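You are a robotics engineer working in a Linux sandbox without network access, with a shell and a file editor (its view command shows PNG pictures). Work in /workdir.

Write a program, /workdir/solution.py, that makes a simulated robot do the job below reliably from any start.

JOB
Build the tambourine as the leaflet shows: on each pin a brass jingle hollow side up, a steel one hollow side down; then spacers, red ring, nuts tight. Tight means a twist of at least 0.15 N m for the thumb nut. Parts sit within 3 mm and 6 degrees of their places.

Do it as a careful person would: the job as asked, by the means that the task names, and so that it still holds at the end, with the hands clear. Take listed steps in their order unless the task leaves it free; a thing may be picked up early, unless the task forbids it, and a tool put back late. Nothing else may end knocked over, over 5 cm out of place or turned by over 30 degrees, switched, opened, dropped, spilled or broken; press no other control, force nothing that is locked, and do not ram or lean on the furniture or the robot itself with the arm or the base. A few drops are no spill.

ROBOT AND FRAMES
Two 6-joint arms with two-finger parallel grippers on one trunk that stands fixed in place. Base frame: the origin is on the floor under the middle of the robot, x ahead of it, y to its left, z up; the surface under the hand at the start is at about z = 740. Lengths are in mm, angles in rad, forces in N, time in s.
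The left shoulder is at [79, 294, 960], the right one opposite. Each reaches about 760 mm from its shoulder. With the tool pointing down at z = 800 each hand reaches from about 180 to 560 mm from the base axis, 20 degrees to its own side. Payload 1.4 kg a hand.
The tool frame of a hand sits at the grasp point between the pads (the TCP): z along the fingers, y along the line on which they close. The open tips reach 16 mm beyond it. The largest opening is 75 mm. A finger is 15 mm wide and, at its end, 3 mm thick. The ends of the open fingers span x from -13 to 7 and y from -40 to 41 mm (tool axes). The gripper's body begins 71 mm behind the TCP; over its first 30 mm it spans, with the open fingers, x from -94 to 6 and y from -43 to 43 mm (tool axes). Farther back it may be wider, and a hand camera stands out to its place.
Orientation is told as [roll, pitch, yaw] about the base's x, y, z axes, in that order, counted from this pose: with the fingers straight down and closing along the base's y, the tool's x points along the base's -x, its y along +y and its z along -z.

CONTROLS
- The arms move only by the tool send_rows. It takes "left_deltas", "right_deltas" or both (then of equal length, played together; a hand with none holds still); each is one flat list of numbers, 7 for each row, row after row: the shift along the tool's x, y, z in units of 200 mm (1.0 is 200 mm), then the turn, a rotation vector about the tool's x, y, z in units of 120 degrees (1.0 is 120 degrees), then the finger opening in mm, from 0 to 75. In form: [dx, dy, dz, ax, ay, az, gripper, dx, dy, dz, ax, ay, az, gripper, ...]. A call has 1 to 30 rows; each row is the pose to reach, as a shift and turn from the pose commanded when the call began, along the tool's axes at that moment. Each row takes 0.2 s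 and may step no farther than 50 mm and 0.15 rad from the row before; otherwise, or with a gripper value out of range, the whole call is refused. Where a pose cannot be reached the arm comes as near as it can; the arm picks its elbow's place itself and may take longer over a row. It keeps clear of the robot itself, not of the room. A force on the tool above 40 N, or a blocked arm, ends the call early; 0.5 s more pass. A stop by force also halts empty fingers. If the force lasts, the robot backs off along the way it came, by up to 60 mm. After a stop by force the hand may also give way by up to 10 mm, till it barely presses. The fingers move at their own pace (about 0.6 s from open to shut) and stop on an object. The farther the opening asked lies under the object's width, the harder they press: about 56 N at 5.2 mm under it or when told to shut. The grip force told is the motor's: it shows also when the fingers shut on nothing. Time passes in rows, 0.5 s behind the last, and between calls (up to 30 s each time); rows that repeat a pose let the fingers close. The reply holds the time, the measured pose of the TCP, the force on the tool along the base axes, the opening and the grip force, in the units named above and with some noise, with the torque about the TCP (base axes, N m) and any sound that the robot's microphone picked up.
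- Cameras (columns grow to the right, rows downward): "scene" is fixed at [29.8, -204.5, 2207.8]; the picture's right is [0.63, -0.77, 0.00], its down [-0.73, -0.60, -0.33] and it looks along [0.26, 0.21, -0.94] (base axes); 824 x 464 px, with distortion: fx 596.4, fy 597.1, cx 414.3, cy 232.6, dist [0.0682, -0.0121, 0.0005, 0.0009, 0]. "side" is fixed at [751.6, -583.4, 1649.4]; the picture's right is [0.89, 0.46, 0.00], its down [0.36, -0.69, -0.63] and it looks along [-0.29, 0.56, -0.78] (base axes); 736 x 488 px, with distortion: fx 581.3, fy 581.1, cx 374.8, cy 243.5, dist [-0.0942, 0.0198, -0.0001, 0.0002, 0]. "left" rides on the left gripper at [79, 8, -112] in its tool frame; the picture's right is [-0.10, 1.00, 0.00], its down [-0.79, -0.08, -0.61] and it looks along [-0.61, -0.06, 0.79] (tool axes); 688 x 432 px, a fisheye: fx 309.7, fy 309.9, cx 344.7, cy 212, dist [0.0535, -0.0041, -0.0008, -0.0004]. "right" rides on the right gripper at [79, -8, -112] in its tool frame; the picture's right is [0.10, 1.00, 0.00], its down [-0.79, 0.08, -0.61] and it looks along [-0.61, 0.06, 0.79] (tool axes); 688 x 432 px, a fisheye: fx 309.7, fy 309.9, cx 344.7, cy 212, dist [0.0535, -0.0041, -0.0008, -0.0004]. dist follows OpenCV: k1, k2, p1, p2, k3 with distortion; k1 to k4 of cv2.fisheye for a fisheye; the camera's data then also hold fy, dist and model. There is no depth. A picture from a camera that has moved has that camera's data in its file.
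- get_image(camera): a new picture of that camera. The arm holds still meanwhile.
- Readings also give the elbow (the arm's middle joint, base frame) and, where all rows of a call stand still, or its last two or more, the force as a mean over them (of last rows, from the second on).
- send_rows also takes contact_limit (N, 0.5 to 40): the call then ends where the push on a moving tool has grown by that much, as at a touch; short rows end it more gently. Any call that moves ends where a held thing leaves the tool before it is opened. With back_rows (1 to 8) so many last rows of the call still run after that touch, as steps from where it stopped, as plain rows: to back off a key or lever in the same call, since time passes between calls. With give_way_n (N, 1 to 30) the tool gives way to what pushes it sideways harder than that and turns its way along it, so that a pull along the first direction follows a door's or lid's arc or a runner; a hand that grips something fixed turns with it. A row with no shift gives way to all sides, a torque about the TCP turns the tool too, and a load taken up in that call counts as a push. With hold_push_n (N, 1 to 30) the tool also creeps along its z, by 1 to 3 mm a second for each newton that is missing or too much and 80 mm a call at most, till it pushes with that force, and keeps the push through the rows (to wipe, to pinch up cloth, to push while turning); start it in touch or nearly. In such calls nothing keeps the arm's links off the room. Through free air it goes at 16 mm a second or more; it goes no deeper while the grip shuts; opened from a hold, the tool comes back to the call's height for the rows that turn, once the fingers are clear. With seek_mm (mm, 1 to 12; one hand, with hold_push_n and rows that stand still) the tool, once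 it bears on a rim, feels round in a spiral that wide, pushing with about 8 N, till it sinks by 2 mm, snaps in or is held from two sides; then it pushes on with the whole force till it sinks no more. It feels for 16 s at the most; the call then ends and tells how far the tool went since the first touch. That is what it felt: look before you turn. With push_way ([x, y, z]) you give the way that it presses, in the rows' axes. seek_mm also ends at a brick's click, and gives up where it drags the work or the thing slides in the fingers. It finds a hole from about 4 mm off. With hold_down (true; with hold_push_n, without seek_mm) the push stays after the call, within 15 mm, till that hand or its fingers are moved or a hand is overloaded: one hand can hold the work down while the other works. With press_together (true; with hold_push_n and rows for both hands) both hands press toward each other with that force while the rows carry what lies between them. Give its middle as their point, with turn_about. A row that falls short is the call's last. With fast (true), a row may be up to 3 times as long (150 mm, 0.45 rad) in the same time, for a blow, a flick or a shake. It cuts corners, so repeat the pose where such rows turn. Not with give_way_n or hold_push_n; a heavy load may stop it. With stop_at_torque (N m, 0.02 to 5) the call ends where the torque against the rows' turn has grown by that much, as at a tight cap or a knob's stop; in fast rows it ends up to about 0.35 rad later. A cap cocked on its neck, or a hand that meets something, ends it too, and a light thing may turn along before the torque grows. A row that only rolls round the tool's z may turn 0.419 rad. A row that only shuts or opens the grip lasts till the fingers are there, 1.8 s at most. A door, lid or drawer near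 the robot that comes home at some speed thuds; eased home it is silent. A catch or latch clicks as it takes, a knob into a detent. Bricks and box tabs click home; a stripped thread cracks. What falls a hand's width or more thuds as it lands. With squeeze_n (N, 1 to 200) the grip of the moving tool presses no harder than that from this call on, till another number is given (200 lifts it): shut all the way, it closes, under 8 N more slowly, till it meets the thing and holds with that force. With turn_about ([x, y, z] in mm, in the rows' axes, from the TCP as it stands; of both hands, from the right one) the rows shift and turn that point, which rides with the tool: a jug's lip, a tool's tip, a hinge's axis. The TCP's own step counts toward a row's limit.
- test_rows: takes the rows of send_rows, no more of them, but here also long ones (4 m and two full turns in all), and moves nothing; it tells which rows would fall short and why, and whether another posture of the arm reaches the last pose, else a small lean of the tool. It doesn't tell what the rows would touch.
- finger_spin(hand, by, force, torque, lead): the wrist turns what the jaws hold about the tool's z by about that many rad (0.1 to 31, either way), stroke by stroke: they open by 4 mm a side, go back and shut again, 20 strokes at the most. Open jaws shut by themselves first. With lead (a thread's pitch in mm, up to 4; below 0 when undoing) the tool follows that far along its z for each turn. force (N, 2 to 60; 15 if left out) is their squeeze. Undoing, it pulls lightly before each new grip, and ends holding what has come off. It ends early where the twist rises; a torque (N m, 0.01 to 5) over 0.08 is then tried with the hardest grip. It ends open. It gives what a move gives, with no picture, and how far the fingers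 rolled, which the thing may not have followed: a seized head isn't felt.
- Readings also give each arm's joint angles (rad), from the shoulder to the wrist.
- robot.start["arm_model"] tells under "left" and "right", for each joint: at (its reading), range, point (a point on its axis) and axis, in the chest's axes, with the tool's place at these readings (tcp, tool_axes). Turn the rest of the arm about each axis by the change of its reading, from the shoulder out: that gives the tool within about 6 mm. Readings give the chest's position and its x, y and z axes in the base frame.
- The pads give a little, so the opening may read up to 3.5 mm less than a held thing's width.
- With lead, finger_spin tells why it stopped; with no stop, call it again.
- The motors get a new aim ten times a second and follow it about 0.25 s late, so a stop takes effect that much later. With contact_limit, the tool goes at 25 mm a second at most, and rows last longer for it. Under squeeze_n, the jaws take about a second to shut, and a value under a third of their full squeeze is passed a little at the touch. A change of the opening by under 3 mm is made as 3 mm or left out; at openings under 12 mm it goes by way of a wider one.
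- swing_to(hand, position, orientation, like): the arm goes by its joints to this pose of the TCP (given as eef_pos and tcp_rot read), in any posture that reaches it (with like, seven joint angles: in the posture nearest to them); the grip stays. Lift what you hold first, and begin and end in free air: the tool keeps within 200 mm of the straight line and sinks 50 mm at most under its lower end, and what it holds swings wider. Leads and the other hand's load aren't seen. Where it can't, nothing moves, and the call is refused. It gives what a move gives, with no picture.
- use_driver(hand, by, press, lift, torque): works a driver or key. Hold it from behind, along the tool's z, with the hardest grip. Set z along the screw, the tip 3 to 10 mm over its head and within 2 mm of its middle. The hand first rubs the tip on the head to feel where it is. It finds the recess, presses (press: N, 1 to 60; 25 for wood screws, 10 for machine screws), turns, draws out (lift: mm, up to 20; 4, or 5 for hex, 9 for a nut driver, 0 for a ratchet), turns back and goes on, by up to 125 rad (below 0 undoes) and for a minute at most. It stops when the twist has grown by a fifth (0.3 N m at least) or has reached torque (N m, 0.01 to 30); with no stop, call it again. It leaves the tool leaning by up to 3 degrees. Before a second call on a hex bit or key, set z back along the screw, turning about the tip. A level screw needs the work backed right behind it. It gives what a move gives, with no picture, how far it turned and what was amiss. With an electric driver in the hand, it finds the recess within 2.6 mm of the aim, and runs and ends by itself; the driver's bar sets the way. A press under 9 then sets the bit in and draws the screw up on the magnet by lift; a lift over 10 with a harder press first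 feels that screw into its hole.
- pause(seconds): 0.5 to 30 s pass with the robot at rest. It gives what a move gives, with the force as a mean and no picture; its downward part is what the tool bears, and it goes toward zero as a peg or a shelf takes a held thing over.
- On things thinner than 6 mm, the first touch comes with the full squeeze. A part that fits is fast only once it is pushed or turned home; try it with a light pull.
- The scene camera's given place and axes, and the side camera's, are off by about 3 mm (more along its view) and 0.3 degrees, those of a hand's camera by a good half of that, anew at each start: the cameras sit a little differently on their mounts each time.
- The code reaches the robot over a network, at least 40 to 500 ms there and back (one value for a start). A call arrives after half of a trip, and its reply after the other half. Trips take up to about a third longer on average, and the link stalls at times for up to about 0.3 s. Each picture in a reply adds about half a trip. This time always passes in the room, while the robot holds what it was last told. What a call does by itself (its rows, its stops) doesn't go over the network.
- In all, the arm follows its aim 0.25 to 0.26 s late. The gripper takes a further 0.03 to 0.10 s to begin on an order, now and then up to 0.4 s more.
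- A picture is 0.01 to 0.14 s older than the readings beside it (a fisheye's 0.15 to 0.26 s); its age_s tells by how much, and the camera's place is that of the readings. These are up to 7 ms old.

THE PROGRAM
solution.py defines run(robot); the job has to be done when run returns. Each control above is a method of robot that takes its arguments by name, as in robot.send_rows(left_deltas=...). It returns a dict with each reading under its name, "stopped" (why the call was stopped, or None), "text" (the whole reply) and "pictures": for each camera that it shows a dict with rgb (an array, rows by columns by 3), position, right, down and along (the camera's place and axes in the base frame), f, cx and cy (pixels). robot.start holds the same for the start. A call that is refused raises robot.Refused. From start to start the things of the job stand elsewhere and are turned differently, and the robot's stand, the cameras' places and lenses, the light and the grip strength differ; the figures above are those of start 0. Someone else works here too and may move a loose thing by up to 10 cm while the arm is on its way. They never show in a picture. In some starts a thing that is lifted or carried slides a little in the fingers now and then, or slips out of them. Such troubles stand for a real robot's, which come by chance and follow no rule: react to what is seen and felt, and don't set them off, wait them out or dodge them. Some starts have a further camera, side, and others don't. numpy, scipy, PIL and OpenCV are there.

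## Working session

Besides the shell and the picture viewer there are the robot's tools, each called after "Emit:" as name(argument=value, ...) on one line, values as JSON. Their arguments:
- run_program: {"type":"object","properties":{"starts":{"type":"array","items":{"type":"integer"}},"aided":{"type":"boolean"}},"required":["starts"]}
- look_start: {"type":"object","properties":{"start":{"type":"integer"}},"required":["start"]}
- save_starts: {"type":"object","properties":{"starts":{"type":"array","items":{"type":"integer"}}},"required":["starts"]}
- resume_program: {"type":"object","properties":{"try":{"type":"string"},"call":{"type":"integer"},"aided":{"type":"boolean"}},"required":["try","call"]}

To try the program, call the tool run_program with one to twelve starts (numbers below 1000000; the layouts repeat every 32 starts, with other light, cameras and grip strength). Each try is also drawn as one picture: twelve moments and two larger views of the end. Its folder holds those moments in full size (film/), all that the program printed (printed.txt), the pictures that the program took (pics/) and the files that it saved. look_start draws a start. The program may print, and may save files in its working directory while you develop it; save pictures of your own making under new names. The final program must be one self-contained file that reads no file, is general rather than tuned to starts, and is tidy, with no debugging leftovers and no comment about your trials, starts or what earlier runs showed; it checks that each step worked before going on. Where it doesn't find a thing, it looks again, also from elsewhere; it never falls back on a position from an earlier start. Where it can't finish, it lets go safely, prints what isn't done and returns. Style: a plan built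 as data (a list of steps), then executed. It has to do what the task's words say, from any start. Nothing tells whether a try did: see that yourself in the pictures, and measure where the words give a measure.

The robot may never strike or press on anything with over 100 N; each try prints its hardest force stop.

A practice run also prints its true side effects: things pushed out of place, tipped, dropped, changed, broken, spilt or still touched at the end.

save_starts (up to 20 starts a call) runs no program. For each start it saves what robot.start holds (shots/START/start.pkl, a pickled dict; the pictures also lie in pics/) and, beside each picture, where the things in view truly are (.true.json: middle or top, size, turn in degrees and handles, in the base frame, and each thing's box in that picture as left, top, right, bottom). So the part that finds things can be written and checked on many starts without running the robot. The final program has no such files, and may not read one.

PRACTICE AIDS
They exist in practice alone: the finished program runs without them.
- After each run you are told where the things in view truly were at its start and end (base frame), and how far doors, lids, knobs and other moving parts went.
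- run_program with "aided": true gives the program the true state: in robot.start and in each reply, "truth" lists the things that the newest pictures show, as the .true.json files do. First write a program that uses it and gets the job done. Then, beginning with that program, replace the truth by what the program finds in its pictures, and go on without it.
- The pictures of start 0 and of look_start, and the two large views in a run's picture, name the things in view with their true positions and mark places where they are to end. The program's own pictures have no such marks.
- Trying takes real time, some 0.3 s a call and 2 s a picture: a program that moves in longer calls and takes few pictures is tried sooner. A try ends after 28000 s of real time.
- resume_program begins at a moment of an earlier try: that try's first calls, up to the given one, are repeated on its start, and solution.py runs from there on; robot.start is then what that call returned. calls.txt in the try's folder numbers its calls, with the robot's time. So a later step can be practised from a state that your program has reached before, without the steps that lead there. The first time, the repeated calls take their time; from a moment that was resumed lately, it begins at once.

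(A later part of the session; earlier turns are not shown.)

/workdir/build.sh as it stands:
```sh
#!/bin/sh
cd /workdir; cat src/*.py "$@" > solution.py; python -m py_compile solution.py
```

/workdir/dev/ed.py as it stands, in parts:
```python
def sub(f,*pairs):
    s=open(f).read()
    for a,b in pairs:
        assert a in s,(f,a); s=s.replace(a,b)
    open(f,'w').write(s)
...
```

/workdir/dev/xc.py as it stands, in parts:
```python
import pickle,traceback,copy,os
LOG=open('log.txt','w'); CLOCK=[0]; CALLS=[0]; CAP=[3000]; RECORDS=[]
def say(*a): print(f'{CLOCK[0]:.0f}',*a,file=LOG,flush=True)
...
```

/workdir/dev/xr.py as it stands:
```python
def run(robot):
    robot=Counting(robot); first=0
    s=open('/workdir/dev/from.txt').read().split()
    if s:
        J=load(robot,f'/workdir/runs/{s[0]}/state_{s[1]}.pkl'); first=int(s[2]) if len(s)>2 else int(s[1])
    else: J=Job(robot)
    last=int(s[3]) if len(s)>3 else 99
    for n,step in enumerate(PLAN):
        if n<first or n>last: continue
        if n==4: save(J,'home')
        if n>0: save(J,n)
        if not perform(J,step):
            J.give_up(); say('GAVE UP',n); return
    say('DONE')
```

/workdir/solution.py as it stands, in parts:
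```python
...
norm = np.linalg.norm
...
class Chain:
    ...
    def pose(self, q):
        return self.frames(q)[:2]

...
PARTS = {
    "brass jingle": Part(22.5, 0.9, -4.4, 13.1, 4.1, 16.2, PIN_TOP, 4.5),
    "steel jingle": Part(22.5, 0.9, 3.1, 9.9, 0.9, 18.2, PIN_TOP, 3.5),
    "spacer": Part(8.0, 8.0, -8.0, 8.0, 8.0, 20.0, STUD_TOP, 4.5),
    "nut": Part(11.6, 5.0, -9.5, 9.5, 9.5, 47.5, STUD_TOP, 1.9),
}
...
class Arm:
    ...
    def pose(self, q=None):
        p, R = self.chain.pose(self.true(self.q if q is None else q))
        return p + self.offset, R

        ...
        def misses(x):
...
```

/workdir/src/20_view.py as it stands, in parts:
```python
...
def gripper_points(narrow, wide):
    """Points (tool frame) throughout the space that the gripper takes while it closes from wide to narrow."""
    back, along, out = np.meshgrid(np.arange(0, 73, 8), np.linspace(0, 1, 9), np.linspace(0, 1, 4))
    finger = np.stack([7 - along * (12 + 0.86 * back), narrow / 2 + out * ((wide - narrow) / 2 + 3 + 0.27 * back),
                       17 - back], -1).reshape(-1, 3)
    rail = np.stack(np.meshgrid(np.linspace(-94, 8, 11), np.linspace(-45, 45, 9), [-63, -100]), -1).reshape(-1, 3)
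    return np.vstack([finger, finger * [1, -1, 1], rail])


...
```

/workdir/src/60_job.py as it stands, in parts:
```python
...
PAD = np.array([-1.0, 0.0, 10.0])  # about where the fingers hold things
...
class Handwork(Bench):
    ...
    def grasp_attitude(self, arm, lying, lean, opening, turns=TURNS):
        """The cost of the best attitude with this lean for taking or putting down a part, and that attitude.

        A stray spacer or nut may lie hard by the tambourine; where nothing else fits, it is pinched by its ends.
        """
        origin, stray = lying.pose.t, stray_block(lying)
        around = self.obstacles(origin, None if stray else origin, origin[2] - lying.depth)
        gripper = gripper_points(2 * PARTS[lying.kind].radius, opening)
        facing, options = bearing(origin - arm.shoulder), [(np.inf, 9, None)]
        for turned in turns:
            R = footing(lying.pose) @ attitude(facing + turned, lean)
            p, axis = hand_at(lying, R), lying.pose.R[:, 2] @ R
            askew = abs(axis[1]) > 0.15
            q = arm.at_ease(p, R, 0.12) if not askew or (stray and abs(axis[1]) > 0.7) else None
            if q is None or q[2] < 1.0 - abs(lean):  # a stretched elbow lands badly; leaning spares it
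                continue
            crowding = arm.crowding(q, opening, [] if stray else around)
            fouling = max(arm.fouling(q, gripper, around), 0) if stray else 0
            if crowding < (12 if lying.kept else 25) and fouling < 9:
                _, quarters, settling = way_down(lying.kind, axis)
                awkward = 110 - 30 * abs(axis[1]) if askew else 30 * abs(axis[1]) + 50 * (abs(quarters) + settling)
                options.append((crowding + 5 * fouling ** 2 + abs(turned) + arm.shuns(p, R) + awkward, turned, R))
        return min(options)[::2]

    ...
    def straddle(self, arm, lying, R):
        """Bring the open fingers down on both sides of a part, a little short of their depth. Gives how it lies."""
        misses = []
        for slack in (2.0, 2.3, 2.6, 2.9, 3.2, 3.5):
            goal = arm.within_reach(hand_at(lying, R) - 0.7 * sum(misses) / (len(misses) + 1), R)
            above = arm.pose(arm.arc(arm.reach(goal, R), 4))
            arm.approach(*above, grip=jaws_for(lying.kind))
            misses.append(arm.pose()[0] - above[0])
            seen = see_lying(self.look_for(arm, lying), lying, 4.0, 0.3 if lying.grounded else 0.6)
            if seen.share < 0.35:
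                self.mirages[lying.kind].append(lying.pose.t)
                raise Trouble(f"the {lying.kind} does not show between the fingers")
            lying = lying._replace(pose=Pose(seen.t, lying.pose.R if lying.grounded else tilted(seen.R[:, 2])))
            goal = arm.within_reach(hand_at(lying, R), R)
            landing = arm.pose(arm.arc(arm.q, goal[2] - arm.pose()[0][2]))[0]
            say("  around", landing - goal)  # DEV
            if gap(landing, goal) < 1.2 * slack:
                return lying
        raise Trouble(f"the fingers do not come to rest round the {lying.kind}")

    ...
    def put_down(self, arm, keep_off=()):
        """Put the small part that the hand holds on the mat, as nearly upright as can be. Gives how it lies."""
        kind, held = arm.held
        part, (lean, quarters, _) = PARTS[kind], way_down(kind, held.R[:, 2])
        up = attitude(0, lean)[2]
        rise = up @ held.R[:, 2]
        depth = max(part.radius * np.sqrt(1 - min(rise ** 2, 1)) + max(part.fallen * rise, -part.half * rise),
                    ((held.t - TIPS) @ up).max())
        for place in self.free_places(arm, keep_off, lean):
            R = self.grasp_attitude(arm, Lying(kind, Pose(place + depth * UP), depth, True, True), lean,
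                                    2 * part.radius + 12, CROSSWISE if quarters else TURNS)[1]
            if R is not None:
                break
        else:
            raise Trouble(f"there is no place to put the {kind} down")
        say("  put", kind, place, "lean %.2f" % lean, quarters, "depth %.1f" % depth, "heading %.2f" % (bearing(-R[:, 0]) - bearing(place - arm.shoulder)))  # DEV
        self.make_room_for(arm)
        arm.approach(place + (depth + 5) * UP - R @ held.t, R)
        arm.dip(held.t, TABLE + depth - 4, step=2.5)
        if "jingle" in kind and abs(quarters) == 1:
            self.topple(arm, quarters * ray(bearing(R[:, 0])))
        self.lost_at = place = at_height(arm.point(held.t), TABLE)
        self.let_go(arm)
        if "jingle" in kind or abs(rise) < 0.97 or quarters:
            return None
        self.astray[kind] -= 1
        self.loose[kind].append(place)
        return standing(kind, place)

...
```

View /tmp/a.png

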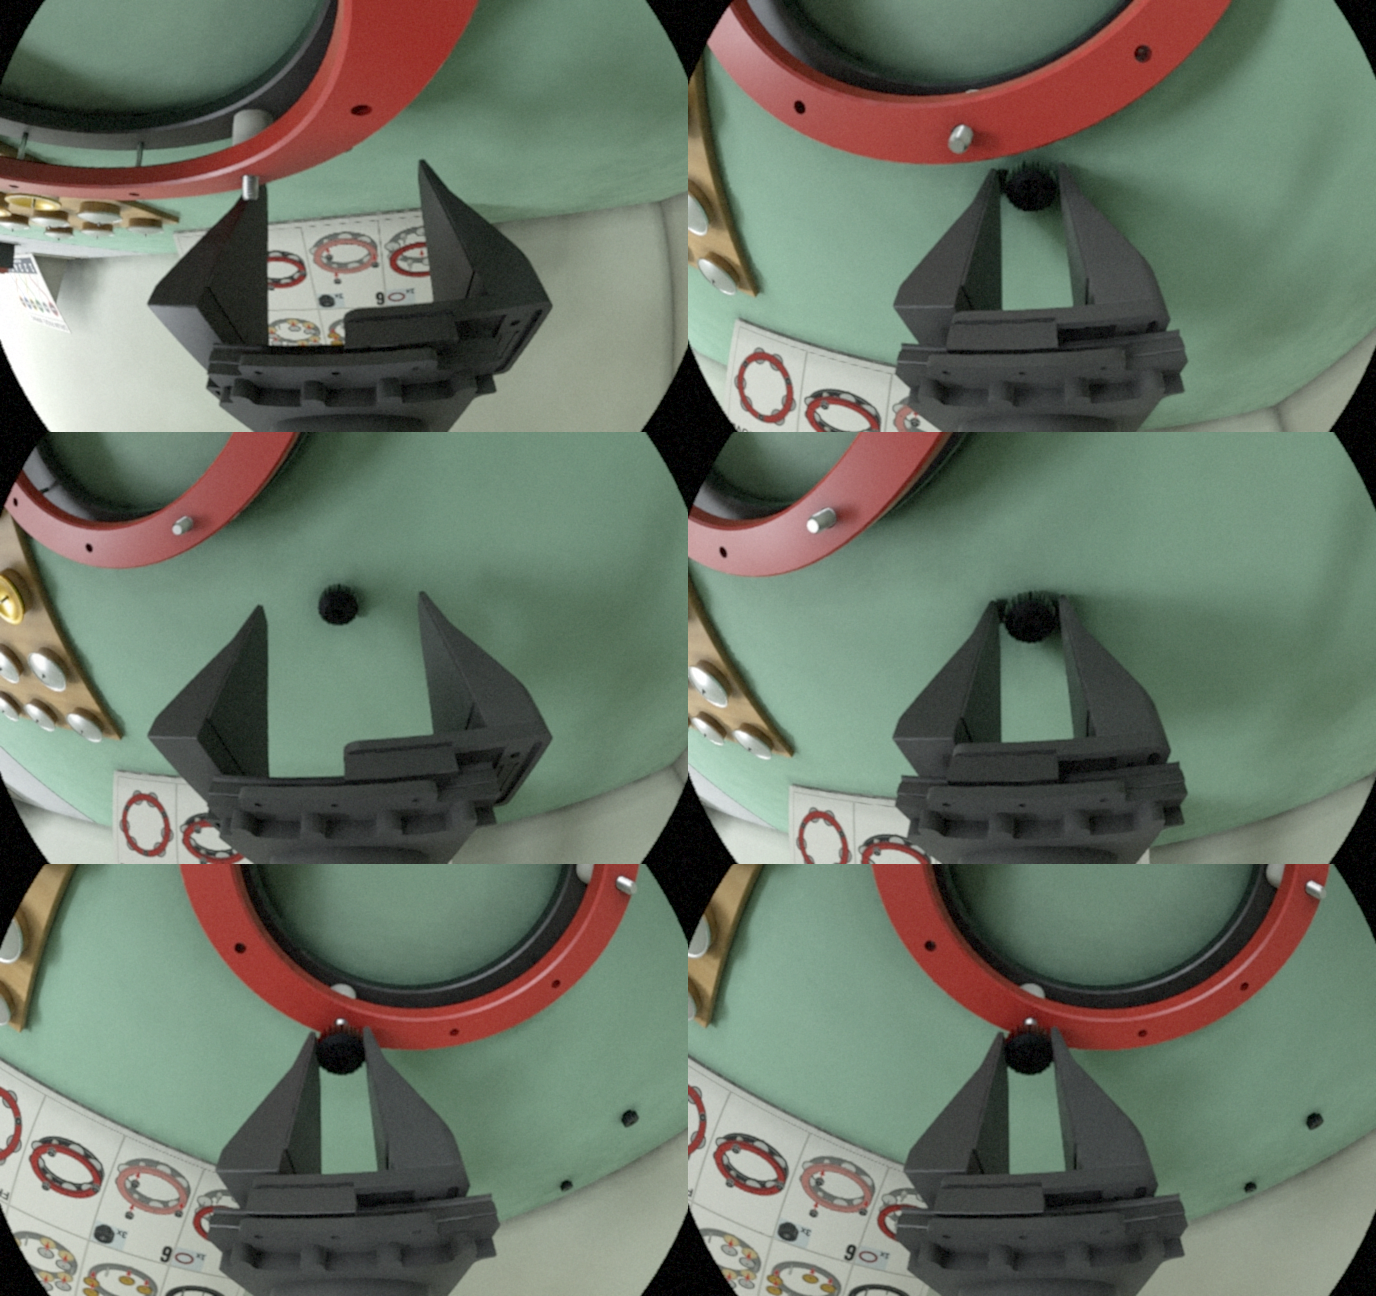

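```bash
cd /workdir && grep -n "put_down(" src/*.py; for r in 048_start0; do echo == $r; awk '$1>845' runs/$r/log.txt | grep -v "    ring\|    held\|   hover\|   dip\|SAVED\|approach\|overview\|seated\|stroke\|nudge" | cut -c1-140 | head -70; done; echo; awk '$1>775' runs/048_start29/log.txt | grep -v "    ring\|    held\|   hover\|   dip\|SAVED\|approach\|overview\|seated\|stroke\|nudge" | cut -c1-140 | head -90
```

```text
src/60_job.py:375:    def put_down(self, arm, keep_off=()):
src/60_job.py:648:            lying = self.put_down(arm, [self.ring.t]) or self.inspect(kind, self.lost_at)
src/70_rings.py:89:                self.put_down(self.left, [home, pose.t, self.ring.t])
src/90_plan.py:28:                self.put_down(arm, [self.ring.t])
== 048_start0
846   closed 22.4 [0.  0.5 7.3]
856 DROP nut 6 [7.4 5.3 0. ]
858 TROUBLE test drop 
858 STEP start 6 1 call 379
893   fallen [([354.0, 24.0], 0.88), ([306.0, -14.0], 0.55), ([432.0, 74.0], 0.55), ([606.0, -238.0], 0.4)]
909   on ring 0.15 [352. -36. 790.]
909   block [76.4 81.5 77.3 80.4]
927   block [75.1 77.5 71.9 72. ]
927    lying 0.99 91 [ 2.1  0.9 -8.2]
927    lying 0.78 72 [ 1.1 -2.1 -9.8]
927    lying 0.6 0 [-2.7 -4.   0. ]
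927   inspected 0.99 [353.9  20.6 745. ] [   0.   -0. -100.]
934    lying 0.0 0 [0. 0. 0.]
934 TROUBLE the nut does not show between the fingers 
934 STEP start 6 2 call 409
972   fallen [([432.0, 72.0], 0.57), ([308.0, -14.0], 0.5), ([606.0, -240.0], 0.37), ([410.0, 116.0], 0.35)]
988   on ring 0.34 [401.  41. 790.]
988   block [73.5 73.6 73.2 71.3]
1001   block [75.9 76.1 74.6 73.4]
1001    lying 0.45 29 [ 3.6 17.8  4.5]
1001    lying 0.56 35 [ 0.5 -1.3  0. ]
1001    lying 0.6 27 [-19.3  -7.8   4.5]
1001   inspected 0.6 [443.8  63.1 745. ] [   0.   -0. -100.]
1001 TROUBLE the nut at [424.  54. 746.] is out of reach 
1001 STEP start 6 3 call 435
1040   fallen [([450.0, 52.0], 0.54), ([606.0, -240.0], 0.39), ([326.0, -20.0], 0.38), ([438.0, 92.0], 0.3)]
1057   on ring 0.32 [417.  30. 790.]
1057   block [63.5 63.4 63.1 61. ]
1064   block [66.8 66.  64.6 64.4]
1064    lying 0.45 25 [ 2.8 10.4  5.8]
1064    lying 0.58 35 [ 0.8 -6.7  0.1]
1064    lying 0.34 13 [-17.7  -5.8   2. ]
1064   inspected 0.58 [456.3  59.3 749.5] [  0.  -0. 100.]
1079   on ring 0.21 [419.  41. 790.]
1079   block [66.8 66.1 64.1 64.3]
1086   block [67.6 67.4 63.6 65.2]
1086    lying 0.52 28 [ 3.3 20.4  0.8]
1086    lying 0.64 34 [ 0.8 -1.9  0. ]
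1086    lying 0.57 28 [-16.4  -6.6   4.8]
1086   inspected 0.64 [460.7  44.  749.5] [  0.  -0. 100.]
1110   on ring 0.12 [381. -22. 790.]
1110   block [74.4 78.6 77.8 77.1]
1134   block [85.  89.7 88.6 87.9]
1134    lying 0.83 76 [-4.8  0.8 -4.5]
1134    lying 0.95 87 [-5.3 -2.8 -2.4]
1134    lying 1.0 64 [-10.4  -4.8  -0.1]
1134   inspected 1.0 [352.5  22.1 745. ] [   0.   -0. -100.]
1142    lying 0.0 0 [0. 0. 0.]
1142 TROUBLE the nut does not show between the fingers 
1142 STEP start 6 4 call 484
1180   fallen [([370.0, 2.0], 0.71), ([328.0, -22.0], 0.56), ([606.0, -238.0], 0.39), ([444.0, 20.0], 0.37)]
1196   on ring 0.15 [417.  39. 790.]
1196   block [76.7 81.5 76.2 79.1]
1203 TROUBLE the left hand is held up on its way to [359.  11. 785.] 
1203 STEP start 6 5 call 507
1240   fallen [([370.0, 2.0], 0.72), ([322.0, -20.0], 0.5), ([446.0, 20.0], 0.46), ([606.0, -240.0], 0.39)]
1256   on ring 0.14 [417.  36. 790.]
1256   block [74.3 79.5 75.1 78.3]
1267   block [70.7 73.1 67.3 67.2]
1267    lying 0.93 86 [ 4.9  1.7 -8.2]
1267    lying 0.74 68 [ 2.  -1.3 -9.5]
1267    lying 0.6 0 [-0.9 -3.3  0. ]
1267   inspected 0.93 [363.9   3.8 745. ] [   0.   -0. -100.]
1283    lying 0.0 0 [0. 0. 0.]
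1283 TROUBLE the nut does not show between the fingers 
1283 STEP start 6 6 call 537
1300 CAPPED

776   fallen [([340.0, 580.0], 0.89), ([238.0, 270.0], 0.88), ([176.0, 450.0], 0.61), ([586.0, -8.0], 0.48)]
792   on ring 0.02 [280. 250. 790.]
792   block [52.4 56.2 67.8 59. ]
792    lying 0.8 74 [-1.5 -2.2  2.3]
792    lying 0.84 77 [-1.2 -0.5  2. ]
792    lying 0.8 74 [-1.   0.2  2.8]
792   inspected 0.84 [236.6 269.3 751.6] [-98.5  17.4   0. ]
797 ADRIFT left None "_opening: 75.0\nright_grip_force: 0.0\nright_joint angles: [-0.649, -0.159, 0.0, 2.044, 1.26, 1.559, -0.129]\nright_el
797    lying 0.83 76 [0.1 0.6 0.9]
797   around [-80.6  15.8  15.4]
799 ADRIFT left None "opening: 75.0\nright_grip_force: 0.1\nright_joint angles: [-0.649, -0.159, 0.0, 2.044, 1.26, 1.559, -0.129]\nright_elb
799    lying 0.82 75 [-1.  -0.3  1. ]
799   around [-80.2  15.3  15.3]
801 ADRIFT left None "opening: 75.0\nright_grip_force: 0.0\nright_joint angles: [-0.649, -0.159, 0.0, 2.044, 1.26, 1.559, -0.129]\nright_elb
801    lying 0.78 72 [ 0.  -0.3 -0.2]
801   around [-80.2  15.   15.3]
803 ADRIFT left None "opening: 75.0\nright_grip_force: 0.1\nright_joint angles: [-0.649, -0.159, 0.0, 2.044, 1.26, 1.559, -0.129]\nright_elb
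803    lying 0.85 78 [-0.3  0.1  0.6]
803   around [-79.9  14.5  15.2]
805 ADRIFT left None "opening: 75.0\nright_grip_force: 0.0\nright_joint angles: [-0.649, -0.159, 0.0, 2.044, 1.26, 1.559, -0.129]\nright_elb
805    lying 0.83 76 [-0.3  0.   0.4]
805   around [-79.8  14.2  15.2]
807 ADRIFT left None "ning: 75.0\nright_grip_force: 0.2\nright_joint angles: [-0.649, -0.159, 0.0, 2.044, 1.26, 1.559, -0.129]\nright_elbow:
807    lying 0.84 77 [-0.3  0.6  0.8]
807   around [-79.5  13.8  15.1]
807 TROUBLE the fingers do not come to rest round the nut 
807 STEP start 3 2 call 403
836   fallen [([238.0, 270.0], 0.88), ([342.0, 578.0], 0.68), ([176.0, 450.0], 0.61), ([808.0, 98.0], 0.47)]
852   on ring 0.01 [282. 252. 790.]
852   block [50.8 54.6 67.1 57.6]
852    lying 0.79 73 [-0.6 -0.8  1.3]
852    lying 0.84 77 [-1.9 -0.1  2.2]
852    lying 0.82 75 [-0.9  1.7  4.5]
852   inspected 0.84 [236.  268.7 751.6] [-98.5  17.4   0. ]
858 ADRIFT left None "ening: 75.0\nright_grip_force: 0.1\nright_joint angles: [-0.649, -0.159, 0.0, 2.044, 1.26, 1.559, -0.129]\nright_elbow
858    lying 0.73 56 [ 1.5 -1.1 -1.8]
858   around [-5.8 -0.6  0.7]
863    lying 0.76 70 [ 0.3 -0.4 -0.7]
863   around [0.9 0.5 0. ]
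866   touch -0.3 [-3.7 -1.9 21.3]
866    lying 0.73 67 [-0.8 -0.7 -1.3]
867 ADRIFT left stopped in row 1 (left hand): the force on the tool passed its limit at 40 N (the readings are from after the stop); the com
867 TROUBLE the left hand stopped: stopped in row 1 (left hand): the force on the tool passed its limit at 40 N (the readings are from after
867 STEP start 3 3 call 434
906   fallen [([340.0, 580.0], 0.95), ([240.0, 280.0], 0.86), ([176.0, 450.0], 0.61), ([586.0, -8.0], 0.48)]
923   on ring 0.0 [283. 250. 790.]
923   block [53.5 57.2 69.2 60.1]
923    lying 0.74 68 [-0.9 -2.2  2.4]
923    lying 0.82 75 [-0.9 -0.2  2.2]
923    lying 0.75 69 [-0.2 -1.1 -0.1]
923   inspected 0.82 [238.  278.5 751.6] [-98.5  17.4   0. ]
928    lying 0.63 58 [-0.4  1.6  0.9]
928   around [-0.6 -1.5  0. ]
932   touch -1.0 [-2.8 -1.6 17.6]
932    lying 0.65 47 [-0.2  2.5  2.3]
934   closed 15.4 [-1.1  2.   5.7]
935   put nut [300. 340. 740.] lean 0.00 0 depth 12.1 heading -0.00
964   on ring 0.0 [424. 196. 790.]
964   block [59.9 64.6 74.3 62.9]
964    lying 0.84 77 [ 0.2 -1.3  1.6]
964    lying 0.78 72 [-0.6 -0.7  0.8]
964    lying 0.93 86 [ 0.  -0.8  0.2]
964   inspected 0.93 [279.1 335.4 751.6] [ 17.4 -98.5   0. ]
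979    lying 0.0 0 [ 24.3 -83.2   0. ]
979 TROUBLE the nut does not show between the fingers 
979 STEP start 3 4 call 482
1015   fallen [([342.0, 580.0], 0.81), ([176.0, 450.0], 0.61), ([588.0, -10.0], 0.48), ([808.0, 98.0], 0.47)]
1034   on ring 0.0 [414. 221. 790.]
1034   block [ 96.8 102.9  87.2  93.3]
1056   block [87.9 83.9 74.8 77.2]
1056    lying 1.0 92 [ 0.4 -1.7 -0.8]
1056    lying 1.0 92 [-0.2 -1.7 -0.9]
1056    lying 0.99 91 [-0.1 -2.9 -0.3]
1056   inspected 1.0 [332.5 586.  749.5] [  0.  -0. 100.]
1064    lying 0.99 91 [-0.6 -0.1  1.6]
1064   around [0.2 0.1 0. ]
1067   touch 2.4 [-1.  -1.8  4.2]
1067    lying 0.98 53 [-0.8 -0.8 -1.8]
1069   closed 21.9 [2.5 0.2 7.1]
1086    contact [-1.2  0.9 -3.5] 1.0 34 [-0.2  0.1  0. ] depth 0.0
1098 STEP start 6 0 call 533
1141   on ring 0.0 [424. 199. 790.]
1141   block [56.  60.1 72.1 61.2]
1141    lying 0.82 75 [ 0.7 -1.3  0.3]
1141    lying 0.79 73 [ 0.5 -0.5 -0.3]
1141    lying 0.89 82 [ 0.  -0.4  0.3]
1141   inspected 0.89 [283.6 337.4 751.6] [ 17.4 -98.5   0. ]
1156    lying 0.0 0 [ 24.6 -91.5   0. ]
1156 TROUBLE the nut does not show between the fingers 
1156 STEP start 6 1 call 558
```

```bash
cd /workdir && cat dev/ed.py; sed -n 60,110p src/70_rings.py; python - <<'E'
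exec(open('dev/ed.py').read())
sub('src/60_job.py',
("""        gripper = gripper_points(2 * PARTS[lying.kind].radius, opening)
""","""        sight_line = np.linspace(arm.mount[0], PAD, 14)[:-3]
        gripper = np.vstack([gripper_points(2 * PARTS[lying.kind].radius, opening), sight_line])
"""),
("""    def put_down(self, arm, keep_off=()):
        \"\"\"Put the small part that the hand holds on the mat, as nearly upright as can be. Gives how it lies.\"\"\"
""","""    def put_down(self, arm, keep_off, as_kept=False):
        \"\"\"Put the small part that the hand holds on the mat, as nearly upright as can be.

        Gives how it lies, or None if that has to be looked at. as_kept: it has never been any other way up.
        \"\"\"
"""),
("""        if "jingle" in kind or abs(rise) < 0.97 or quarters:
""","""        if "jingle" in kind or (kind == "nut" and not as_kept) or abs(rise) < 0.97 or quarters:
"""),
("""self.put_down(arm, [self.ring.t]) or self.inspect""","""self.put_down(arm, [self.ring.t], parts[0].kept) or self.inspect"""),
("""            misses.append(arm.pose()[0] - above[0])
""","""            misses.append(arm.pose()[0] - above[0])
            if norm(misses[-1]) > 30:
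                break
"""))
sub('src/70_rings.py',("self.put_down(self.left, [home, pose.t, self.ring.t])","self.put_down(self.left, [home, pose.t, self.ring.t], True)"))
sub('src/20_view.py',("""    return np.vstack([finger, finger * [1, -1, 1], rail])
""","""    return np.vstack([finger, finger * [1, -1, 1], rail, (93, 22, -103), (93, -22, -103)])
"""),("""that the gripper takes while it closes from wide to narrow.""","""that gripper and camera take while it closes from wide to narrow."""))
E
./final.sh; awk 'length>120' solution.py
```

```text
def sub(f,*pairs):
    s=open(f).read()
    for a,b in pairs:
        assert a in s,(f,a); s=s.replace(a,b)
    open(f,'w').write(s)
def cut(f,a,b,new=''):
    s=open(f).read(); i=s.index(a); j=s.index(b,i) if b else len(s); open(f,'w').write(s[:i]+new+s[j:])
            self.let_go(arm, 30)
            raise Trouble(f"the fingers missed the {kind}")
        arm.held, self.lifted_from = (kind, held), pose
        self.second_try = True
        self.forget(kind, pose.t)
        arm.rise(18, 6)

    def lay_ring(self, goal):
        """Lay the ring that the left hand holds on the mat. Gives its pose there."""
        arm, grip = self.left, self.left.held[1]
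        p, R = hand_for(grip, goal)
        arm.approach(p + 6 * UP, R, learn=False)
        arm.dip(np.zeros(3), p[2] - 3, step=2.5)
        pose = level(carried(arm.pose(), grip))
        self.let_go(arm, 22)
        return pose

    def clear_place(self, pose, dislike):
        """The least disliked place to which a ring can be moved; small parts that lie there are put aside."""
        small = [(kind, place) for kind in ("spacer", "nut") for place in self.loose[kind]]
        points, room = self.room([(pose.t, 125)] + [(place, 30) for _, place in small])
        cost = dislike(points) + 10 * np.clip(122 - room, 0, None)
        for _, place in small:
            cost += 25 * (norm(points[..., :2] - place[:2], axis=2) < 150)
        home = at_height(points[np.unravel_index(cost.argmin(), cost.shape)], TABLE)
        say("home", home, cost.min())  # DEV
        for kind, place in small:
            if gap(place, home) < 150:
                self.fetch(self.left, standing(kind, place))
                self.put_down(self.left, [home, pose.t, self.ring.t])
        return home

    def carry_ring(self, kind, pose, home):
        """Move a ring to a bare place, one stud or wide hole pointing ahead if it can be; gives its new pose."""
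        arm = self.left
        for grip in self.ring_grips(pose):
            options = []
            for twist in np.arange(-3, 3.1, 0.15):
                goal = Pose(home, turn(twist * UP) @ pose.R)
                q = arm.at_ease(*hand_for(grip, goal), 0.2)
                if q is not None:
                    askew = abs(wrap(goal.yaw - 0.2, 3 * POST_STEP))
                    options.append((arm.crowding(q, 40, self.obstacles(home, pose.t)) + abs(twist) + 6 * askew,
                                    twist, goal))
            if options and min(options)[0] < 9:
                break
        else:
            raise Trouble(f"the {kind} is out of reach")
        self.lift_ring(kind, pose, grip)
        return self.lay_ring(min(options)[2])
```

```bash
cd /workdir && : > dev/from.txt; ./build.sh dev/xc.py dev/xr.py; rm -rf /tmp/src_049; cp -r src /tmp/src_049; sed -i 's/CAP=\[3000\]/CAP=[3400]/' dev/xc.py; ./build.sh dev/xc.py dev/xr.py; df -h /workdir | tail -1
```

```text
/dev/vda        252G   12G   71G  14% /
```

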